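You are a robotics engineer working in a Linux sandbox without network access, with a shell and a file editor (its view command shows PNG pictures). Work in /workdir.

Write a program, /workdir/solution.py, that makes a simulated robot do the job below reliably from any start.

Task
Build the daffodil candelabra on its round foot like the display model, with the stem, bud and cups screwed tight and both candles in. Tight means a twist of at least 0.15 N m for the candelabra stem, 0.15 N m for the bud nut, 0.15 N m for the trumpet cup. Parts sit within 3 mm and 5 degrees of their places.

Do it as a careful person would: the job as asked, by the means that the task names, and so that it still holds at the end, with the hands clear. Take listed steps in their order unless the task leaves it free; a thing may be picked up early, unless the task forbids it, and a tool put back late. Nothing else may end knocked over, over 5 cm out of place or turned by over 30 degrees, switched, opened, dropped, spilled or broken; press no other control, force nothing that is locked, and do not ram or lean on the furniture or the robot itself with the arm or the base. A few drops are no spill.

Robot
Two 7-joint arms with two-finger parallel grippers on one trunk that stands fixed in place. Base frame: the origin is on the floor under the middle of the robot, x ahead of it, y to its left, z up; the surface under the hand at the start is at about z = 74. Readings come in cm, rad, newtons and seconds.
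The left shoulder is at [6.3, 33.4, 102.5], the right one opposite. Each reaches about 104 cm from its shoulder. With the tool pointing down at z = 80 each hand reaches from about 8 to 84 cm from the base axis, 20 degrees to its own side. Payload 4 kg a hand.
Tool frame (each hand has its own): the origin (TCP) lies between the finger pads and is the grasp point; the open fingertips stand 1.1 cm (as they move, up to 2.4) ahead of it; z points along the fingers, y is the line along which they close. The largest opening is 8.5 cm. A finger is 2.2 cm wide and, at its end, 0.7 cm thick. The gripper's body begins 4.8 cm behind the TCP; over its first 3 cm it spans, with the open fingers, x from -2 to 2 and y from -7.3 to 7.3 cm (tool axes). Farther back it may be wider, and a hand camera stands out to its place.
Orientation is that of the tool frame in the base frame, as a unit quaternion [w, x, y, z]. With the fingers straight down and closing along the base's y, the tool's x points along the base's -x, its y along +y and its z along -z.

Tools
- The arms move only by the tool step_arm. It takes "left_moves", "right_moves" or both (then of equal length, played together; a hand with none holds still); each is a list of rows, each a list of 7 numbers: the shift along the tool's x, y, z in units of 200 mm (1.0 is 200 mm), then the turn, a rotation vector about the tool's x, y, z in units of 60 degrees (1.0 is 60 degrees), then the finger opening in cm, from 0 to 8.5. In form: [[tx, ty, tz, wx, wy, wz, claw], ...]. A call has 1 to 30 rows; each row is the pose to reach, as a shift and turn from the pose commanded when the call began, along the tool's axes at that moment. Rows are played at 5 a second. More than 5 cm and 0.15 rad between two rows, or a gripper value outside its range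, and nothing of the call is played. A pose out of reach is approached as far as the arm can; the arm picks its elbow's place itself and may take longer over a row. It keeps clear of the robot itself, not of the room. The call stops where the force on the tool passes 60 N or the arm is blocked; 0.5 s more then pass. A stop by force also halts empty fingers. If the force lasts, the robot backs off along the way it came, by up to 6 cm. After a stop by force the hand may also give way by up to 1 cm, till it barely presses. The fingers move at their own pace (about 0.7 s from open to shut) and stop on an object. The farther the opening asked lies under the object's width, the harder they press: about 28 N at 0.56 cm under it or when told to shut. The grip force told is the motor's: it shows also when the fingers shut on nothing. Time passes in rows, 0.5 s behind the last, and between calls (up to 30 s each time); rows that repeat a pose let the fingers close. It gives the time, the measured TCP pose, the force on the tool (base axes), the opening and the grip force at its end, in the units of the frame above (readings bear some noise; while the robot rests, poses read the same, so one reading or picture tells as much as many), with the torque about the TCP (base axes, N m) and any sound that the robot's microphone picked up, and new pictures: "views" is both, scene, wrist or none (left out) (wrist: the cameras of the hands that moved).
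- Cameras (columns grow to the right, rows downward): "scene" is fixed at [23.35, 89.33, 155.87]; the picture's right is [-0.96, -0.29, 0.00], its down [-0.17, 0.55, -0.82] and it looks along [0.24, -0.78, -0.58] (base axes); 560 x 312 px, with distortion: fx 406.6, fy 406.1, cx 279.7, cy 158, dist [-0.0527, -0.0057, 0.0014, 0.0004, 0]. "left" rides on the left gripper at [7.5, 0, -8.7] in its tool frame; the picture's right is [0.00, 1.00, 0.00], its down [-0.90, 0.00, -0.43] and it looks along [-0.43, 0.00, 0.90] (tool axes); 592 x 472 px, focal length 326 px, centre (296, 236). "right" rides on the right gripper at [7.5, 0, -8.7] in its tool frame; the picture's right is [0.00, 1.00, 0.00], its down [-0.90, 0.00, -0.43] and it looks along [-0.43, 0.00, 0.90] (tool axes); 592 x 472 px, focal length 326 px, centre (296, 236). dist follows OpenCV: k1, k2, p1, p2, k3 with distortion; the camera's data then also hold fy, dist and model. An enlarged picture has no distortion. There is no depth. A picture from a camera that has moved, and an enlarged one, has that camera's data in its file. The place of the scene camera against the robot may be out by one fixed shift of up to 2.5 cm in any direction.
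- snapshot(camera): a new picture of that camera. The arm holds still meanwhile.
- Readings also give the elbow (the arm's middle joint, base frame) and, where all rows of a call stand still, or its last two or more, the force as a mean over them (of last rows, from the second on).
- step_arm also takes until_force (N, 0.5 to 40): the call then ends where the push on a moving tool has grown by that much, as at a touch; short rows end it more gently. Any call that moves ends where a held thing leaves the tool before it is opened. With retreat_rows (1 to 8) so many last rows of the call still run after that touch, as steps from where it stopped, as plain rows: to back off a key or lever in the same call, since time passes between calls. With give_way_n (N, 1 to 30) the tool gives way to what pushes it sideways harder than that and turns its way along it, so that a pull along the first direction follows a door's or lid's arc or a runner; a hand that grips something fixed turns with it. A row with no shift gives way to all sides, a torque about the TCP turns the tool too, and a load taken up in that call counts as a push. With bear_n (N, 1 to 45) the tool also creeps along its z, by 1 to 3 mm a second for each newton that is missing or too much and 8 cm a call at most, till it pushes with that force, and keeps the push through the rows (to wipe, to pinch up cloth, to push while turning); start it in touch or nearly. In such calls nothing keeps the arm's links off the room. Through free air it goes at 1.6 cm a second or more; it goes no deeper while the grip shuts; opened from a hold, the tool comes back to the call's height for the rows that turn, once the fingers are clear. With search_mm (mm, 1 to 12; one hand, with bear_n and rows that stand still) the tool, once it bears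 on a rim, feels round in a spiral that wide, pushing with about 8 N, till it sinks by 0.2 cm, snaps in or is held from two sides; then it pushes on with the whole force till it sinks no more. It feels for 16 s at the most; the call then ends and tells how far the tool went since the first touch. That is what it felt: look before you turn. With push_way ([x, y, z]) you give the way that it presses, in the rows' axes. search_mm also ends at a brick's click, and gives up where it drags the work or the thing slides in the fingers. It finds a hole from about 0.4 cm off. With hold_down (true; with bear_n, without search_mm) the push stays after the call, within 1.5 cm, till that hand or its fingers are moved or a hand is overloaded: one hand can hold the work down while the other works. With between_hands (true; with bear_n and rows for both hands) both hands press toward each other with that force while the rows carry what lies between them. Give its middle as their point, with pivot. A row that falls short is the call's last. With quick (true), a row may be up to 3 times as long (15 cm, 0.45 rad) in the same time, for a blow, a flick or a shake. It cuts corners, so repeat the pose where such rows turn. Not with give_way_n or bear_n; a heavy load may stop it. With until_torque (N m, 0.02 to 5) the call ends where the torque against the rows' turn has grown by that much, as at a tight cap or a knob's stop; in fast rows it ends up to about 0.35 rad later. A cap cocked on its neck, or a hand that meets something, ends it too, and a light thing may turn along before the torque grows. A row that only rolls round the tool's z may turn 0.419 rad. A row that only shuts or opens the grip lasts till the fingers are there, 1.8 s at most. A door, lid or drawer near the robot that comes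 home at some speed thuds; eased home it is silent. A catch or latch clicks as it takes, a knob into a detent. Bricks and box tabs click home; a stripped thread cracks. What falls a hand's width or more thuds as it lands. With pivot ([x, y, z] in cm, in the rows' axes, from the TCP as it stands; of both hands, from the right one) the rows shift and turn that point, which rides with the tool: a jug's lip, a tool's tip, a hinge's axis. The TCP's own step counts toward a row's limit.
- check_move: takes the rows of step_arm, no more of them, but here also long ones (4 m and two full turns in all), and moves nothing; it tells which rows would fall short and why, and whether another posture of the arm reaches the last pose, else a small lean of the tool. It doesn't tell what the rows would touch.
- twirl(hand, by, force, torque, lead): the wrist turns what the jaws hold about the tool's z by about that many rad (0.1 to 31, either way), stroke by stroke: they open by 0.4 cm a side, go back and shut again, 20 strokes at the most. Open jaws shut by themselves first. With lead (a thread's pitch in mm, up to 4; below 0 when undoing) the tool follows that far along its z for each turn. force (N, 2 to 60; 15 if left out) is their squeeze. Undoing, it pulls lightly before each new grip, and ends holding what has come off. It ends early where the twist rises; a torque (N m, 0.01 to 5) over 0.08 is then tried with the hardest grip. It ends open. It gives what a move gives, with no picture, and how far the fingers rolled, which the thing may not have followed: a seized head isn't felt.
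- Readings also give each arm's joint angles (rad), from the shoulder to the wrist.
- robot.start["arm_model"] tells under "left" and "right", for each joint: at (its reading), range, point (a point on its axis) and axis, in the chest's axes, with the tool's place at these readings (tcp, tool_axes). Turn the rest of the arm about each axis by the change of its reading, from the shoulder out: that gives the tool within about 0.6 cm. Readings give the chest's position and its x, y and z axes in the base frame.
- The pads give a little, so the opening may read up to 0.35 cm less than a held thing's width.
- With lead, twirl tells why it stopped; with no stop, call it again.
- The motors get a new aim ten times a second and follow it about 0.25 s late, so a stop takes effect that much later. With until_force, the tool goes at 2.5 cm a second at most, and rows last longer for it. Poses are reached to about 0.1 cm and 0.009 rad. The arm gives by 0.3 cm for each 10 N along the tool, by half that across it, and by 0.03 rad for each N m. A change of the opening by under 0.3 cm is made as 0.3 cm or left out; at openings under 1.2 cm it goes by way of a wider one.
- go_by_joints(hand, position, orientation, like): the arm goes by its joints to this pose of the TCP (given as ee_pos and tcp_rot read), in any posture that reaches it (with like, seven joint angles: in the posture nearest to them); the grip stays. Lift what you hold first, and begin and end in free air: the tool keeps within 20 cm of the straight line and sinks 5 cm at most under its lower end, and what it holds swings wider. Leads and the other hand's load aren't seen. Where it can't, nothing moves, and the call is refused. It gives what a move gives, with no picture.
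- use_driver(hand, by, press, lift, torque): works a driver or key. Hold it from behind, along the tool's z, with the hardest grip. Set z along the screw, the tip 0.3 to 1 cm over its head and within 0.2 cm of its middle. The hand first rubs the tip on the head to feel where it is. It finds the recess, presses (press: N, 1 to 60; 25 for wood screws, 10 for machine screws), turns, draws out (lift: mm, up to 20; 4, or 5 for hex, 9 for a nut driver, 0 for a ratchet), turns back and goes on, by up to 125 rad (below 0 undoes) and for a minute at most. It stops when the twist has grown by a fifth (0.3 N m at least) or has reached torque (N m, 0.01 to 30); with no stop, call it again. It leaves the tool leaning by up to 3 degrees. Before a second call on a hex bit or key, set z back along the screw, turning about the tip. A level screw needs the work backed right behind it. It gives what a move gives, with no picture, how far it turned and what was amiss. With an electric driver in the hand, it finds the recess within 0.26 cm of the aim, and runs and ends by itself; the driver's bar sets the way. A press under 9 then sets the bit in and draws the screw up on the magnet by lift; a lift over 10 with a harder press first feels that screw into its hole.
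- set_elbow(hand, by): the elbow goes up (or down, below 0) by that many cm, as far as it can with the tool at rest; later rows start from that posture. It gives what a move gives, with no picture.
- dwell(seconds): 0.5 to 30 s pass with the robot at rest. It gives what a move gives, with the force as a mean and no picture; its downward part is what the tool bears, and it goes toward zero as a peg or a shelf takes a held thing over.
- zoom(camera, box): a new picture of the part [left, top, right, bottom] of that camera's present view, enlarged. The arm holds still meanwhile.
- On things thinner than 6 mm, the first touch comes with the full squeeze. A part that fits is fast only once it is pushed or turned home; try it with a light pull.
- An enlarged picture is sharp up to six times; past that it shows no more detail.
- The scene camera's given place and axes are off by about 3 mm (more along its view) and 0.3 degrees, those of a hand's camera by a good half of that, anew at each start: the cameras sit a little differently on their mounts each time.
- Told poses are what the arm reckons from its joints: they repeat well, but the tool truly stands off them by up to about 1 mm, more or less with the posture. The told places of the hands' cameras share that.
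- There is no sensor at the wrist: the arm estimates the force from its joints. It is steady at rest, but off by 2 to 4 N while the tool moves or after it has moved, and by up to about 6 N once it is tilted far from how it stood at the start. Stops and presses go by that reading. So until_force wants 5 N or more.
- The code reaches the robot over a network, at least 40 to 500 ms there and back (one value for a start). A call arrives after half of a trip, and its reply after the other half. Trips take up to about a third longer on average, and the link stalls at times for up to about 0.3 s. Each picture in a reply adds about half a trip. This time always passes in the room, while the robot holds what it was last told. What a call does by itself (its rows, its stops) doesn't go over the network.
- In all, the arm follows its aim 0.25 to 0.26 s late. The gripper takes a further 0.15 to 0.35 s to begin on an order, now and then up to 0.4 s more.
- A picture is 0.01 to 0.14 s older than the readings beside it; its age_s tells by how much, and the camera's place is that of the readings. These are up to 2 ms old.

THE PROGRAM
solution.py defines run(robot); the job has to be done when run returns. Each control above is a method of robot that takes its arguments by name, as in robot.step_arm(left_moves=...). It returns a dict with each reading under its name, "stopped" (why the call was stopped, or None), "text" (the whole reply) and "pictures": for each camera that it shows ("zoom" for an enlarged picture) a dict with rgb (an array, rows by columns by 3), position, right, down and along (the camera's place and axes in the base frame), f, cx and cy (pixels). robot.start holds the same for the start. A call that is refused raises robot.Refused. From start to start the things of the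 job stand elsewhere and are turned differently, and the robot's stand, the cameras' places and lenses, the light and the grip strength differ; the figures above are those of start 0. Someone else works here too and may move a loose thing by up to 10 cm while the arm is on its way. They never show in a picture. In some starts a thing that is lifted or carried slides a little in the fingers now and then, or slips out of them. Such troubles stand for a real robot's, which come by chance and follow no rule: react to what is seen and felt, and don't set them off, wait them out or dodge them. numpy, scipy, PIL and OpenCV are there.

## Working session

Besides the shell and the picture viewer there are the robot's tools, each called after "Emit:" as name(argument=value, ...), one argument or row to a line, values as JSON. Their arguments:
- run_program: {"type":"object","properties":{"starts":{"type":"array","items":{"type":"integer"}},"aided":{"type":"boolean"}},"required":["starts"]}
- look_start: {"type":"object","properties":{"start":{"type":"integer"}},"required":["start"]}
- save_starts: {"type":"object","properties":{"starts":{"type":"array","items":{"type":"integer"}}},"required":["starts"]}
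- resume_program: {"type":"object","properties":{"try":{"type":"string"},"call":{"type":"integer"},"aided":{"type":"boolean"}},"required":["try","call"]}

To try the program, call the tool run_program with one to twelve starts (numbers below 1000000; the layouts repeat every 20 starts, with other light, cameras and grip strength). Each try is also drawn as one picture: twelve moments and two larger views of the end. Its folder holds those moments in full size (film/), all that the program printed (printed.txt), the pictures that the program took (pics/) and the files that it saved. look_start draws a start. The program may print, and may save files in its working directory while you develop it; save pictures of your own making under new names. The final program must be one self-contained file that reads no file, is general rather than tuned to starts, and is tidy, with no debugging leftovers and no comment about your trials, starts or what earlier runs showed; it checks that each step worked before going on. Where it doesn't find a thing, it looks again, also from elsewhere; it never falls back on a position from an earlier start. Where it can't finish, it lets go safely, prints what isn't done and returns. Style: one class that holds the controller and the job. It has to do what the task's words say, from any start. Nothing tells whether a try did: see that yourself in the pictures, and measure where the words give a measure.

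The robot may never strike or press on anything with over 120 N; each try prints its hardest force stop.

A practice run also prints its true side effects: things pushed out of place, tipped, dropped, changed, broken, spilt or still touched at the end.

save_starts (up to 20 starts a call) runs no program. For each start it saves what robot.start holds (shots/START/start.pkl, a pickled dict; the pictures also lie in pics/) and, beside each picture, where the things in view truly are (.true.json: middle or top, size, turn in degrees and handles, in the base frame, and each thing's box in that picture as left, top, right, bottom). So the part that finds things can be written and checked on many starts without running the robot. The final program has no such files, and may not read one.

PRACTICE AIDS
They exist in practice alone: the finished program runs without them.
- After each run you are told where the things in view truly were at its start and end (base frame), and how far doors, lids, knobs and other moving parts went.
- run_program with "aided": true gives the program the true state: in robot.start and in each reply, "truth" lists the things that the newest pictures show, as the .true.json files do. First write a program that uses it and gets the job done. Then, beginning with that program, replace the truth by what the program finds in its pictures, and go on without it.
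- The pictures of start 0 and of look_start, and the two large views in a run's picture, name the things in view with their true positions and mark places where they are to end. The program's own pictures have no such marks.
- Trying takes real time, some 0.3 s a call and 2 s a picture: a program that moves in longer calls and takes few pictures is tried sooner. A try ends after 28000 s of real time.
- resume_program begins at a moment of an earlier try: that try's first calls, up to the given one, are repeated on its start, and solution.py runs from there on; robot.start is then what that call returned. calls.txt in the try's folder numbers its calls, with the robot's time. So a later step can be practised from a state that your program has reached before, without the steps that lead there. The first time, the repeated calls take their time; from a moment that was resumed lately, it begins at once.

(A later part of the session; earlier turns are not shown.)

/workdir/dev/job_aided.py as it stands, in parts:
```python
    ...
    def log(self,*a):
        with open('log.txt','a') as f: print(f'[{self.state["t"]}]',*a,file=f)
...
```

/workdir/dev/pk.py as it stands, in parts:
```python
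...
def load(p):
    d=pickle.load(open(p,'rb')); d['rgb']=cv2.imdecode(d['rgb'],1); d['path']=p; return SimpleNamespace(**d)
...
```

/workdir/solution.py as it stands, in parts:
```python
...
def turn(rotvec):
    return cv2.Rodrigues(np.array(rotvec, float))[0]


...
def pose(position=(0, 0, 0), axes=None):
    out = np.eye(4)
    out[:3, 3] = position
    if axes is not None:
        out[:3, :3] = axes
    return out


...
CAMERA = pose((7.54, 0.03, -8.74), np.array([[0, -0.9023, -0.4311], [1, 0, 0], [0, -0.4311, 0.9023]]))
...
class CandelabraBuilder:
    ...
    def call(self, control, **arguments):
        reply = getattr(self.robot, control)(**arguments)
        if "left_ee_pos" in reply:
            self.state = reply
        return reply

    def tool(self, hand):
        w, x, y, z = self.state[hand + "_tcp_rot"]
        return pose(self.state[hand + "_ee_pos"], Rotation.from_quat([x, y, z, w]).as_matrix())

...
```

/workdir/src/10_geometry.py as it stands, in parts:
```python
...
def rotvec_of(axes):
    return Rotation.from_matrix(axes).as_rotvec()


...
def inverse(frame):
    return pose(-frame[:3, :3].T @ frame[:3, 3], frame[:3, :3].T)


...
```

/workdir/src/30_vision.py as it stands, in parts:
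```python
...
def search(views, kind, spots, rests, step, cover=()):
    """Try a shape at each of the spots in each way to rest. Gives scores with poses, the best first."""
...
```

View /workdir/view/m.png

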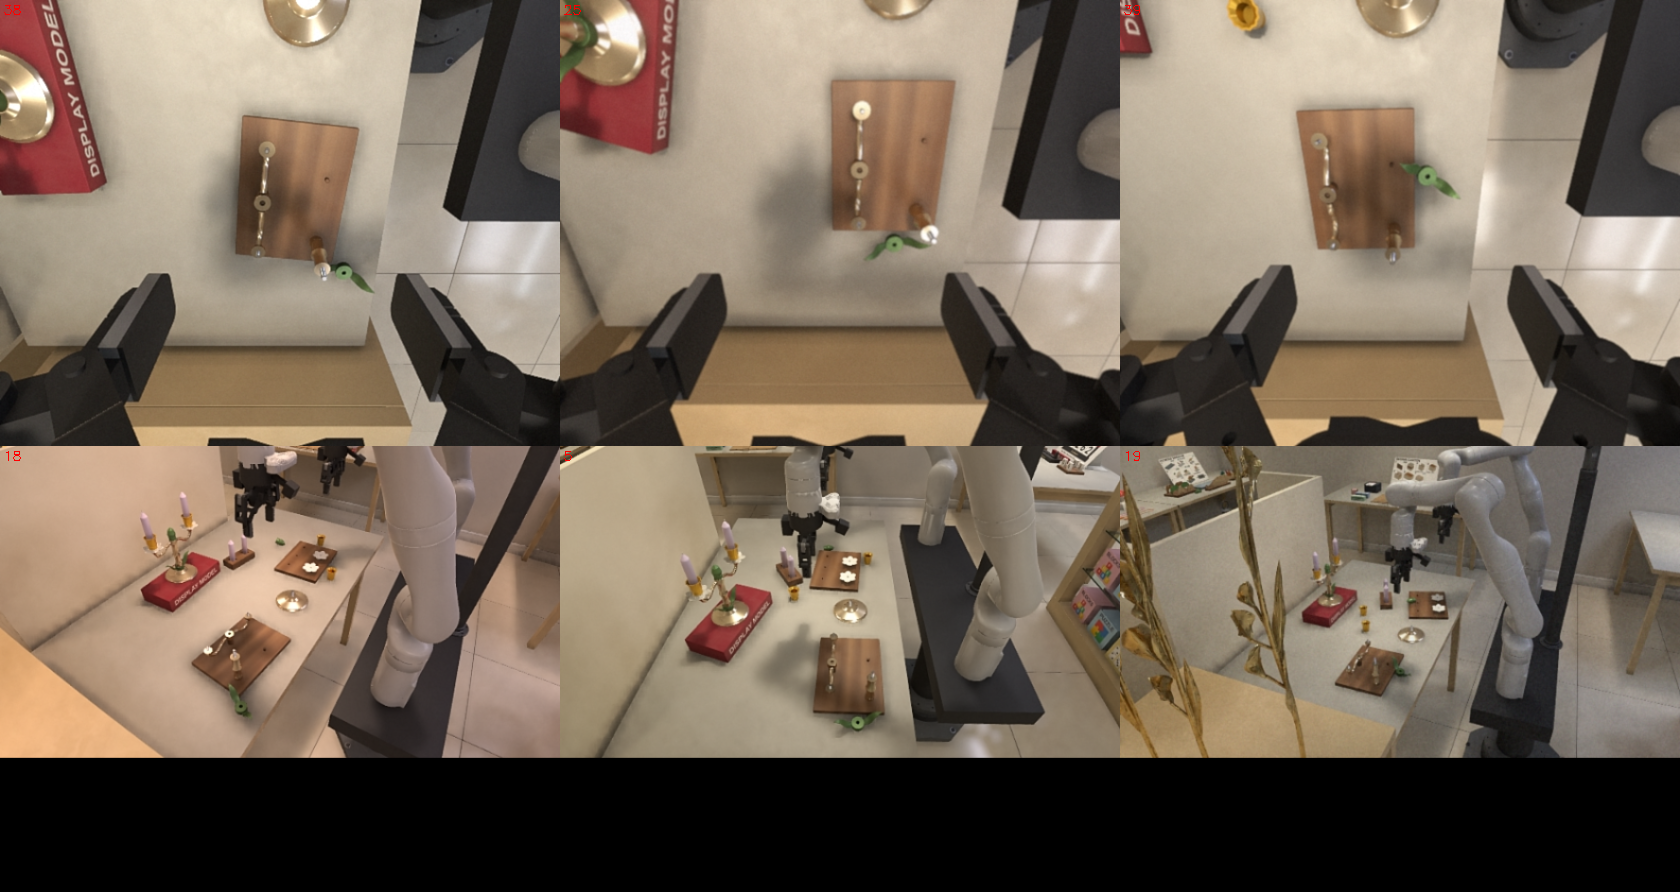

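```bash
cd /workdir; for r in 008_start7 008_start1; do grep -hE 'stroke|  opened|hold plan' runs/$r/log.txt | python3 -c "
import sys,re
out=''
for l in sys.stdin:
    if 'hold plan' in l: print(out); out=''; continue
    tz=float(re.search(r'Tz (\S+)',l).group(1))
    if 'stroke' in l: a=l.split()[2:4]; t0=float(l.split()[5]); t1=tz; g=re.search(r' g (\S+)',l).group(1); st='*' if 'torque' in l else ''
    else: out+=f' {a[1]}:({t0:.2f} {t1:.2f}{st} {tz:.2f})'
print(out,g)"; done; grep -h gripped runs/00[78]*/log.txt | awk '{for(i=1;i<=NF;i++) if($i=="w") printf "%s/%s ", $(i+1), $(i+3)}'; echo; grep -hi -B1 -A1 "twirl\|rolled" runs/00[45]*/printed.txt runs/00[45]*/log.txt runs/007_start7/log.txt 2>/dev/null | cut -c1-330 | head -30
```

```text
 18.54:(-0.05 -0.04 -0.04) 20.11:(0.03 0.38 0.14) 21.67:(0.09 0.26 0.08) 23.24:(0.04 0.29 0.07) 24.81:(0.11 0.27 0.03) 26.38:(0.20 0.20 -0.01) 27.94:(0.07 0.33 0.06) 29.50:(0.11 0.24 0.02) 31.06:(0.14 0.26 0.02) 32.63:(0.19 0.37 0.08) 34.19:(0.26 0.40 0.10) 35.72:(0.09 -0.03* 0.17)
 30.27:(0.10 0.01 0.10) 32.89:(0.12 0.26 0.05) 35.50:(0.28 0.06 0.14) 38.12:(0.17 0.26 0.09) 38.23:(0.05 -0.14* 0.05) 38.75:(0.24 -0.12* 0.18)
 18.33:(0.03 0.06 0.21) 19.15:(0.03 -0.08* 0.08) 21.77:(0.36 0.31 0.11) 21.88:(0.02 -0.22* 0.07) 22.02:(-0.01 -0.16* 0.04)
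 18.34:(0.26 0.17 0.05) 19.20:(0.13 -0.10* 0.19) 19.53:(0.14 -0.11* -0.05) 33.3

 18.54:(0.08 0.12 0.07) 20.10:(0.15 0.27 0.00) 21.66:(-0.08 0.21 0.07) 23.23:(0.07 0.23 -0.01) 24.80:(-0.12 0.29 0.15) 25.01:(-0.14 -0.14* 0.07) 26.58:(0.07 0.11 -0.01) 28.14:(0.16 0.22 0.01) 29.71:(0.18 0.28 0.03) 29.78:(0.03 0.00* 0.15) 31.34:(0.10 0.23 0.06) 32.92:(0.01 -0.01 -0.01)
 30.28:(0.08 0.05 0.02) 32.90:(0.09 -0.01 0.00) 35.52:(0.06 0.19 0.19) 37.90:(-0.08 -0.16* 0.01) 38.20:(0.09 -0.12* 0.06)
 18.34:(0.13 0.11 -0.02) 19.53:(0.16 -0.05* 0.06) 19.54:(0.09 0.11* 0.15)
 16.10:(0.02 0.00 -0.01) 18.73:(0.15 0.04 0.17) 19.31:(0.04 -0.11* 0.07) 19.35:(0.07 -0.23* 0.08) 33.6
3.0/33.7 2.25/33.7 2.48/33.8 2.6/33.6 5.35/33.6 3.01/35.3 2.24/35.6 2.48/36.0 2.59/35.6 2.99/41.7 2.23/41.8 2.49/42.0 2.61/41.6 2.76/38.8 2.24/39.2 2.99/33.0 2.24/32.4 2.47/33.0 2.6/32.6 0.0/17.7 3.0/22.1 2.24/22.0 3.0/34.0 2.25/34.1 2.48/33.8 2.56/34.4 5.35/33.6 5.4/33.7 3.28/33.8 3.32/34.1 2.04/34.2 2.08/33.5 3.01/35.8 2.24/35.6 2.48/35.8 2.59/35.5 5.35/35.4 5.35/35.8 3.18/35.9 2.99/41.6 2.23/41.7 2.49/41.7 2.61/41.7 2.61/41.6 2.99/32.6 2.24/33.3 2.47/32.7 2.6/33.3 5.36/33.6 5.36/32.5 3.2/32.4 3.28/32.9 2.03/33.2 2.08/32.7 
   TRUE candelabra stem [45.0, 2.3, 83.6] -88.0 0 [78.2, 89.0]
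twirl t 94.5 p [45.15, 2.29, 86.83] F [0.3, -1.3, -0.9] T [0.27, -0.11, 0.17] w 3.4 g 0.0 j7 1.435 
   >> fingers rolled: 12.008 | strokes: 5
   TRUE candelabra foot [45.1, 2.3, 76.3] -6.0 0 [74.0, 78.7]
--
   TRUE candelabra stem [45.1, 2.3, 83.3] -55.0 0 [77.9, 88.7]
twirl t 163.6 p [45.04, 2.35, 86.98] F [1.3, -2.1, -1.2] T [0.3, 0.17, 0.0] w 3.4 g 0.0 j7 1.717 
   >> fingers rolled: 9.704 | strokes: 7
   TRUE candelabra foot [44.9, 2.3, 76.3] 122.0 0 [74.0, 78.7]
--
   TRUE candelabra stem [44.9, 2.3, 83.2] 39.0 0 [77.8, 88.6]
twirl t 226.4 p [45.06, 2.39, 86.98] F [0.4, -1.9, -1.1] T [0.29, -0.04, 0.1] w 3.44 g 0.1 j7 1.248 
   >> fingers rolled: 12.008 | strokes: 5
   TRUE candelabra foot [45.0, 2.3, 76.3] 167.0 0 [74.0, 78.7]
--
   TRUE candelabra stem [45.0, 2.3, 83.2] 85.0 0 [77.8, 88.6]
twirl t 295.0 p [44.88, 2.4, 87.09] F [1.1, -1.2, -1.5] T [0.12, 0.19, -0.02] w 3.4 g 0.0 j7 1.162 
   >> fingers rolled: 6.161 | strokes: 8
   TRUE candelabra foot [44.9, 2.4, 76.3] 90.0 0 [74.0, 78.7]
--
   TRUE candelabra stem [44.9, 2.4, 83.2] 8.0 0 [77.8, 88.6]
twirl t 355.2 p [44.66, 2.25, 87.27] F [-1.0, -1.3, -0.7] T [0.28, -0.24, 0.14] w 3.32 g 0.0 j7 2.93 
   >> fingers rolled: 8.395 | strokes: 8
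   TRUE candelabra foot [44.8, 2.1, 76.3] -101.0 0 [74.0, 78.7]
--
[104.6] hold plan left {'left': (3.1, (150, -70, 62)), 'right': (2.6, (150, 70, 62))}
[115.5] twirl start l p [45.1, -1.56, 87.32] F [0.7, 0.4, 0.8] Tz 0.04 w 3.93 g 0.0 q3 0.424 q7 -1.133 
[121.4] prehold r p [48.51, -11.01, 80.88] F [-1.4, -1.7, 0.5] Tz -0.11 w 0.0 g 26.6 q3 -1.011 q7 1.918 
--
[202.8]     [('a foot', [45.5, -0.8, 76.4], -39.0), ('collar', [45.5, -0.9, 78.5], -13.0), ('a stem', [45.5, -0.9, 83.2], -167.0)] [45.5, -0.9, 83.2] -167.0
```

```bash
cd /workdir; cat > /tmp/c.py <<'EOF'
exec(open('/workdir/dev/vis.py').read())
for r in sorted(glob.glob('/workdir/runs/009*'))[:5]:
    L=[np.array(eval(l.split(' ',2)[2])) for l in open(r+'/log.txt')]; o=[]
    for T,f in zip(L,sorted(glob.glob(r+'/*survey.pkl'))):
        d=pk.load(f); D=inverse(T)@d.tool; o.append(f'{d.hand[0]}{D[:3,3].round(2)}{(1000*rotvec_of(D[:3,:3])).round()}')
    print(*o)
EOF
python3 /tmp/c.py
```

```text
r[ 0.07 -0.02 -0.1 ][-1.  2.  2.] l[-0.   -0.08  0.04][-1.  0.  2.] l[-0.01 -0.04  0.06][-1. -0.  2.] r[ 0.09  0.03 -0.13][ 1.  4. -1.]
r[-0.09  0.07 -0.08][-1. -0. -2.] l[ 0.01 -0.11 -0.02][2. 3. 0.] l[ 0.04 -0.07  0.03][ 2.  3. -0.] r[-0.01  0.02 -0.05][-0.  0. -1.]
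r[ 0.02  0.   -0.11][-2.  3. -3.] l[-0.07 -0.04  0.05][ 1.  3. -1.] l[-0.03 -0.02  0.08][ 1.  1. -5.] r[-0.02 -0.06 -0.04][-2.  3. -3.]
r[-0.02  0.01 -0.01][ 3.  1. -2.] l[-0.04 -0.03  0.03][0. 1. 1.] l[-0.02 -0.06  0.03][ 0.  0. -1.] r[-0.02  0.   -0.08][ 0.  3. -1.]
r[-0.1  -0.03 -0.07][ 2. -1. -0.] l[ 0.01 -0.01  0.03][-0.  2.  1.] l[0.03 0.03 0.02][-1.  3.  1.] r[-0.08 -0.02 -0.14][1. 2. 0.]
```

```bash
cd /workdir; python3 - <<'EOF'
s=open('/workdir/dev/solution_aided_v1.py').read()
s+='''
def run(robot):
    np.set_printoptions(precision=2,suppress=True)
    b=CandelabraBuilder(robot); h='left'; rng=np.random.default_rng(0)
    def cam():
        r=b.call('snapshot',camera=h); p=r['pictures'][h]; return pose(p['position'],np.c_[p['right'],p['down'],p['along']])@inverse(CAMERA),'left_ee_pos' in r,p['position']
    def d(A,B): D=inverse(A)@B; return f'{10*D[:3,3]} {(1000*rotvec_of(D[:3,:3])).round()}'
    C,has,p=cam(); b.log(has,p)
    for k in range(14):
        v=rng.uniform(-1,1,3)*(1.5 if k<6 else .15 if k<11 else 0); w=np.array([0,0,.3 if k in(2,3) else 0])
        b.call('step_arm',left_moves=[[*map(float,v*s/20),*map(float,w*s*3/np.pi),8.5] for s in(1/3,2/3,1)])
        C=C@pose(v,turn(w)); R0=b.tool(h); K=cam()[0]; R1=b.tool(h)
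        b.log('read',d(C,R0),'| again',d(C,R1),'| cam',d(C,K))
    for k in range(5):
        b.call('step_arm',left_moves=[[0,0,0,0,0,.1*i*(-1)**k,8.5] for i in(1,2,3)]); t=[b.state['left_torque'][2]]
        for n in(1,1,6,6): b.call('step_arm',left_moves=[[0,0,0,0,0,0,8.5]]*n); t.append(b.state['left_torque'][2])
        b.call('dwell',seconds=2); t.append(b.state['left_torque'][2]); b.log(t)
    b.log(b.state['text'][-300:])
'''
open('/workdir/solution.py','w').write(s)
EOF
```

```text
(no output)
```

Emit:
run_program(
  starts=[9],
  aided=true,
)

```text
start 9: the program ran to its end; ended at 70 s after 59 calls; force stops 0; side effects: none; picture: runs/011_start9/film.png
truly, at the start (base frame, cm): candelabra foot middle [33.3, -1.8, 76.3], turned 102.0 degrees; leaf collar middle [48.4, -2.5, 76.1], turned 36.0 degrees; candelabra arm middle [44.2, 26.1, 78.6], turned -70.0 degrees; petal ring middle [31.8, -17.7, 77.0], turned -86.0 degrees; lilac candle middle [51.5, -19.3, 79.8], turned -71.0 degrees; petal ring middle [32.4, -27.2, 77.0], turned -86.0 degrees; lilac candle middle [53.6, -25.6, 79.8], turned -71.0 degrees; candelabra stem middle [32.7, 29.9, 80.8], turned -70.0 degrees; bud nut middle [58.1, -10.4, 75.2], turned 166.0 degrees; trumpet cup middle [40.7, -17.1, 77.3], turned -86.0 degrees; trumpet cup middle [60.3, -20.0, 75.9], turned 91.0 degrees; finished display model middle [69.6, 10.7, 92.1], turned -67.0 degrees; display riser middle [69.6, 10.7, 76.5], turned -67.0 degrees; parts board middle [40.0, 24.6, 76.4], turned -70.0 degrees; candle block middle [52.5, -22.5, 75.3], turned -71.0 degrees; parts board middle [36.7, -24.4, 75.5], turned -86.0 degrees
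truly, at the end (base frame, cm): candelabra foot middle [33.3, -1.8, 76.3], turned 102.0 degrees; leaf collar middle [48.4, -2.5, 76.1], turned 36.0 degrees; candelabra arm middle [44.2, 26.1, 78.6], turned -70.0 degrees; petal ring middle [31.8, -17.7, 77.0], turned -86.0 degrees; lilac candle middle [51.5, -19.3, 79.8], turned -71.0 degrees; petal ring middle [32.4, -27.2, 77.0], turned -86.0 degrees; lilac candle middle [53.6, -25.6, 79.8], turned -71.0 degrees; candelabra stem middle [32.7, 29.9, 80.8], turned -70.0 degrees; bud nut middle [58.1, -10.4, 75.2], turned 166.0 degrees; trumpet cup middle [40.7, -17.1, 77.3], turned -86.0 degrees; trumpet cup middle [60.3, -20.0, 75.9], turned 91.0 degrees; finished display model middle [69.6, 10.7, 92.1], turned -67.0 degrees; parts board middle [40.0, 24.6, 76.4], turned -70.0 degrees; display riser middle [69.6, 10.7, 76.5], turned -67.0 degrees; candle block middle [52.5, -22.5, 75.3], turned -71.0 degrees; parts board middle [36.7, -24.4, 75.5], turned -86.0 degrees
```

```bash
cd /workdir; cat runs/011_start9/log.txt
```

```text
[0.0] False [ 44.97  14.17 110.57]
[1.6] read [0.56 0.31 0.05] [-1. -2. -1.] | again [0.56 0.31 0.05] [-1. -2. -1.] | cam [-0.04 -0.16 -0.05] [ 0. -0. -1.]
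[3.1] read [ 0.35  0.43 -0.07] [-1.  0. -1.] | again [ 0.35  0.43 -0.07] [-1.  0. -1.] | cam [-0.21 -0.18  0.04] [ 1.  1. -1.]
[4.6] read [1.19 0.62 0.13] [-1. -4.  0.] | again [1.19 0.62 0.13] [-1. -4.  0.] | cam [ 0.6  -0.   -0.02] [ 0. -2. -1.]
[6.2] read [1.27 0.24 0.05] [-3. -5.  2.] | again [1.27 0.24 0.05] [-3. -5.  2.] | cam [0.67 0.09 0.29] [-2. -3.  2.]
[7.8] read [ 0.65  0.16 -0.1 ] [-3. -5.  2.] | again [ 0.65  0.16 -0.1 ] [-3. -5.  2.] | cam [ 0.14 -0.15  0.13] [-2. -3.  2.]
[9.3] read [0.84 0.29 0.22] [-2. -3.  2.] | again [0.84 0.29 0.22] [-2. -3.  2.] | cam [ 0.29 -0.11  0.12] [-1. -2.  1.]
[10.8] read [1.25 0.41 0.04] [-3. -5.  2.] | again [1.25 0.41 0.04] [-3. -5.  2.] | cam [0.92 0.18 0.16] [-2. -3.  1.]
[12.4] read [ 1.16 -0.11 -0.2 ] [-3. -5.  2.] | again [ 1.16 -0.11 -0.2 ] [-3. -5.  2.] | cam [ 0.64 -0.32 -0.05] [-2. -3.  2.]
[14.0] read [ 0.72 -0.07 -0.69] [-3. -5.  2.] | again [ 0.72 -0.07 -0.69] [-3. -5.  2.] | cam [ 0.39 -0.05 -0.43] [-1. -3.  2.]
[15.5] read [ 0.95  0.05 -0.05] [-3. -5.  2.] | again [ 0.95  0.05 -0.05] [-3. -5.  2.] | cam [ 0.33 -0.15  0.03] [-2. -3.  1.]
[17.1] read [ 0.27  0.22 -0.05] [-3. -5.  2.] | again [ 0.27  0.22 -0.05] [-3. -5.  2.] | cam [-0.2   0.08  0.09] [-2. -3.  2.]
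[18.6] read [0.27 0.22 0.05] [-3. -5.  2.] | again [0.27 0.22 0.05] [-3. -5.  2.] | cam [-0.19  0.07  0.19] [-1. -3.  2.]
[20.2] read [0.27 0.22 0.05] [-3. -5.  2.] | again [0.27 0.22 0.05] [-3. -5.  2.] | cam [-0.19  0.07  0.19] [-1. -3.  2.]
[21.7] read [0.27 0.22 0.05] [-3. -5.  2.] | again [0.27 0.22 0.05] [-3. -5.  2.] | cam [-0.19  0.07  0.19] [-1. -3.  2.]
[31.4] [-0.01, -0.02, -0.02, -0.02, -0.02, -0.01]
[41.0] [-0.03, -0.04, -0.03, -0.03, -0.03, -0.03]
[50.5] [-0.06, -0.05, -0.06, -0.06, -0.04, -0.06]
[60.0] [-0.07, -0.06, -0.06, -0.06, -0.07, -0.07]
[69.6] [-0.02, -0.02, -0.01, -0.02, -0.03, -0.01]
[69.6] .01, -1.28]
right_torque: [0.03, 0.04, 0.04]
right_gripper_width: 8.51
right_grasp_force: 0.1
right_joint angles: [-0.586, 0.553, -1.29, 1.424, 0.532, 1.548, 2.475]
right_elbow: [23.39, -45.8, 138.61]
chest position: [0.01, 0.0, 102.49]
chest axes: [[1.0, 0.0, 0.0], [0.0, 1.0, 0.0], [0.0, 0.0, 1.0]]
```

```bash
cd /workdir && ls -la . src dev runs | head -120 && wc -l src/*.py dev/*.py
```

```text
.:
total 88
drwxr-xr-x  9 agent agent  4096 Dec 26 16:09 .
drwxr-xr-x 22 root  root   4096 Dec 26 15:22 ..
-rw-r--r--  1 agent agent    88 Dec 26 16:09 build_aided.sh
drwxr-xr-x  2 agent agent  4096 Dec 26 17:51 dev
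drwxr-xr-x  2 agent agent  4096 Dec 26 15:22 pics
drwxr-xr-x 40 agent agent  4096 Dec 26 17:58 runs
drwxr-xr-x 22 agent agent  4096 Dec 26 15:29 shots
-rw-r--r--  1 agent agent 45187 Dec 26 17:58 solution.py
drwxr-xr-x  2 agent agent  4096 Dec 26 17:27 src
drwxr-xr-x  3 agent agent  4096 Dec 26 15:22 start0
drwxr-xr-x  2 agent agent  4096 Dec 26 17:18 view

dev:
total 316
drwxr-xr-x 2 agent agent   4096 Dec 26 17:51 .
drwxr-xr-x 9 agent agent   4096 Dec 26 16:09 ..
-rw-r--r-- 1 agent agent 164564 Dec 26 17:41 G.pkl
-rw-r--r-- 1 agent agent   3804 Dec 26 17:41 MT.pkl
-rw-r--r-- 1 agent agent   3435 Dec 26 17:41 P.json
-rw-r--r-- 1 agent agent   4829 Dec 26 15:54 base0.py
-rw-r--r-- 1 agent agent    601 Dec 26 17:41 chk_mount.py
-rw-r--r-- 1 agent agent   2165 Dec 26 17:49 col.py
-rw-r--r-- 1 agent agent   1177 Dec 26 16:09 dbg1.py
-rw-r--r-- 1 agent agent    788 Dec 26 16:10 dbg2.py
-rw-r--r-- 1 agent agent   1222 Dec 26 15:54 e1.py
-rw-r--r-- 1 agent agent   2842 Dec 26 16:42 fake.py
-rw-r--r-- 1 agent agent   1989 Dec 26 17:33 groups.py
-rw-r--r-- 1 agent agent  16065 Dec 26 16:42 job_aided.py
-rw-r--r-- 1 agent agent   5163 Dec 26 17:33 joint.py
-rw-r--r-- 1 agent agent    753 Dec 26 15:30 mont.py
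-rw-r--r-- 1 agent agent    849 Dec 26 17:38 ov.py
-rw-r--r-- 1 agent agent    831 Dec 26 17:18 pk.py
-rw-r--r-- 1 agent agent   2115 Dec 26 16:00 rect.py
-rw-r--r-- 1 agent agent   3624 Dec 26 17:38 shapes.py
-rw-r--r-- 1 agent agent  43992 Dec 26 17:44 solution_aided_v1.py
-rw-r--r-- 1 agent agent    725 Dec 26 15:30 summ.py
-rw-r--r-- 1 agent agent   1851 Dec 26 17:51 t_search.py
-rw-r--r-- 1 agent agent   2493 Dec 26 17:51 vis.py

runs:
total 160
drwxr-xr-x 40 agent agent 4096 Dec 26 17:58 .
drwxr-xr-x  9 agent agent 4096 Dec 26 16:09 ..
drwxr-xr-x  4 agent agent 4096 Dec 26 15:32 002_start3
drwxr-xr-x  4 agent agent 4096 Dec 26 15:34 003_start10
drwxr-xr-x  4 agent agent 4096 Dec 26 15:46 004_start3
drwxr-xr-x  4 agent agent 4096 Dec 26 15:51 005_start3
drwxr-xr-x  4 agent agent 4096 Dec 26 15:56 006_start10
drwxr-xr-x  4 agent agent 4096 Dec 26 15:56 006_start11
drwxr-xr-x  4 agent agent 4096 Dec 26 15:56 006_start12
drwxr-xr-x  4 agent agent 4096 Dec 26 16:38 007_start1
drwxr-xr-x  4 agent agent 4096 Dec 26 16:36 007_start11
drwxr-xr-x  4 agent agent 4096 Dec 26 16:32 007_start2
drwxr-xr-x  4 agent agent 4096 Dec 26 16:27 007_start3
drwxr-xr-x  4 agent agent 4096 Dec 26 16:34 007_start7
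drwxr-xr-x  4 agent agent 4096 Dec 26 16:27 007_start9
drwxr-xr-x  4 agent agent 4096 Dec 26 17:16 008_start1
drwxr-xr-x  4 agent agent 4096 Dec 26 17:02 008_start11
drwxr-xr-x  4 agent agent 4096 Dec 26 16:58 008_start2
drwxr-xr-x  4 agent agent 4096 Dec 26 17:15 008_start7
drwxr-xr-x  4 agent agent 4096 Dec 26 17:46 009_start20
drwxr-xr-x  4 agent agent 4096 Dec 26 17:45 009_start21
drwxr-xr-x  4 agent agent 4096 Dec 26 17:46 009_start22
drwxr-xr-x  4 agent agent 4096 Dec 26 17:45 009_start23
drwxr-xr-x  4 agent agent 4096 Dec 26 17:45 009_start24
drwxr-xr-x  4 agent agent 4096 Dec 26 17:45 009_start25
drwxr-xr-x  4 agent agent 4096 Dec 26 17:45 009_start26
drwxr-xr-x  4 agent agent 4096 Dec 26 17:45 009_start27
drwxr-xr-x  4 agent agent 4096 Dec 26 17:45 009_start28
drwxr-xr-x  4 agent agent 4096 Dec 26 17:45 009_start29
drwxr-xr-x  4 agent agent 4096 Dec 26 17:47 010_start30
drwxr-xr-x  4 agent agent 4096 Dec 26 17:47 010_start31
drwxr-xr-x  4 agent agent 4096 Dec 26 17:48 010_start32
drwxr-xr-x  4 agent agent 4096 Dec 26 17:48 010_start33
drwxr-xr-x  4 agent agent 4096 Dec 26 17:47 010_start34
drwxr-xr-x  4 agent agent 4096 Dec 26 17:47 010_start35
drwxr-xr-x  4 agent agent 4096 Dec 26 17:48 010_start36
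drwxr-xr-x  4 agent agent 4096 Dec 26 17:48 010_start37
drwxr-xr-x  4 agent agent 4096 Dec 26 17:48 010_start38
drwxr-xr-x  4 agent agent 4096 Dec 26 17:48 010_start39
drwxr-xr-x  4 agent agent 4096 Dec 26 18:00 011_start9

src:
total 56
drwxr-xr-x 2 agent agent  4096 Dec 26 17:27 .
drwxr-xr-x 9 agent agent  4096 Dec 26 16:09 ..
-rw-r--r-- 1 agent agent  7256 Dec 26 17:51 10_geometry.py
-rw-r--r-- 1 agent agent  7901 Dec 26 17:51 20_parts.py
-rw-r--r-- 1 agent agent 11345 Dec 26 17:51 30_vision.py
-rw-r--r-- 1 agent agent 16467 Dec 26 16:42 50_control.py
   203 src/10_geometry.py
   141 src/20_parts.py
   205 src/30_vision.py
   312 src/50_control.py
    92 dev/base0.py
    10 dev/chk_mount.py
    24 dev/col.py
    22 dev/dbg1.py
    16 dev/dbg2.py
    23 dev/e1.py
    46 dev/fake.py
    29 dev/groups.py
   218 dev/job_aided.py
    63 dev/joint.py
    15 dev/mont.py
    13 dev/ov.py
    14 dev/pk.py
    37 dev/rect.py
    35 dev/shapes.py
   812 dev/solution_aided_v1.py
    12 dev/summ.py
    26 dev/t_search.py
    43 dev/vis.py
  2411 total
```

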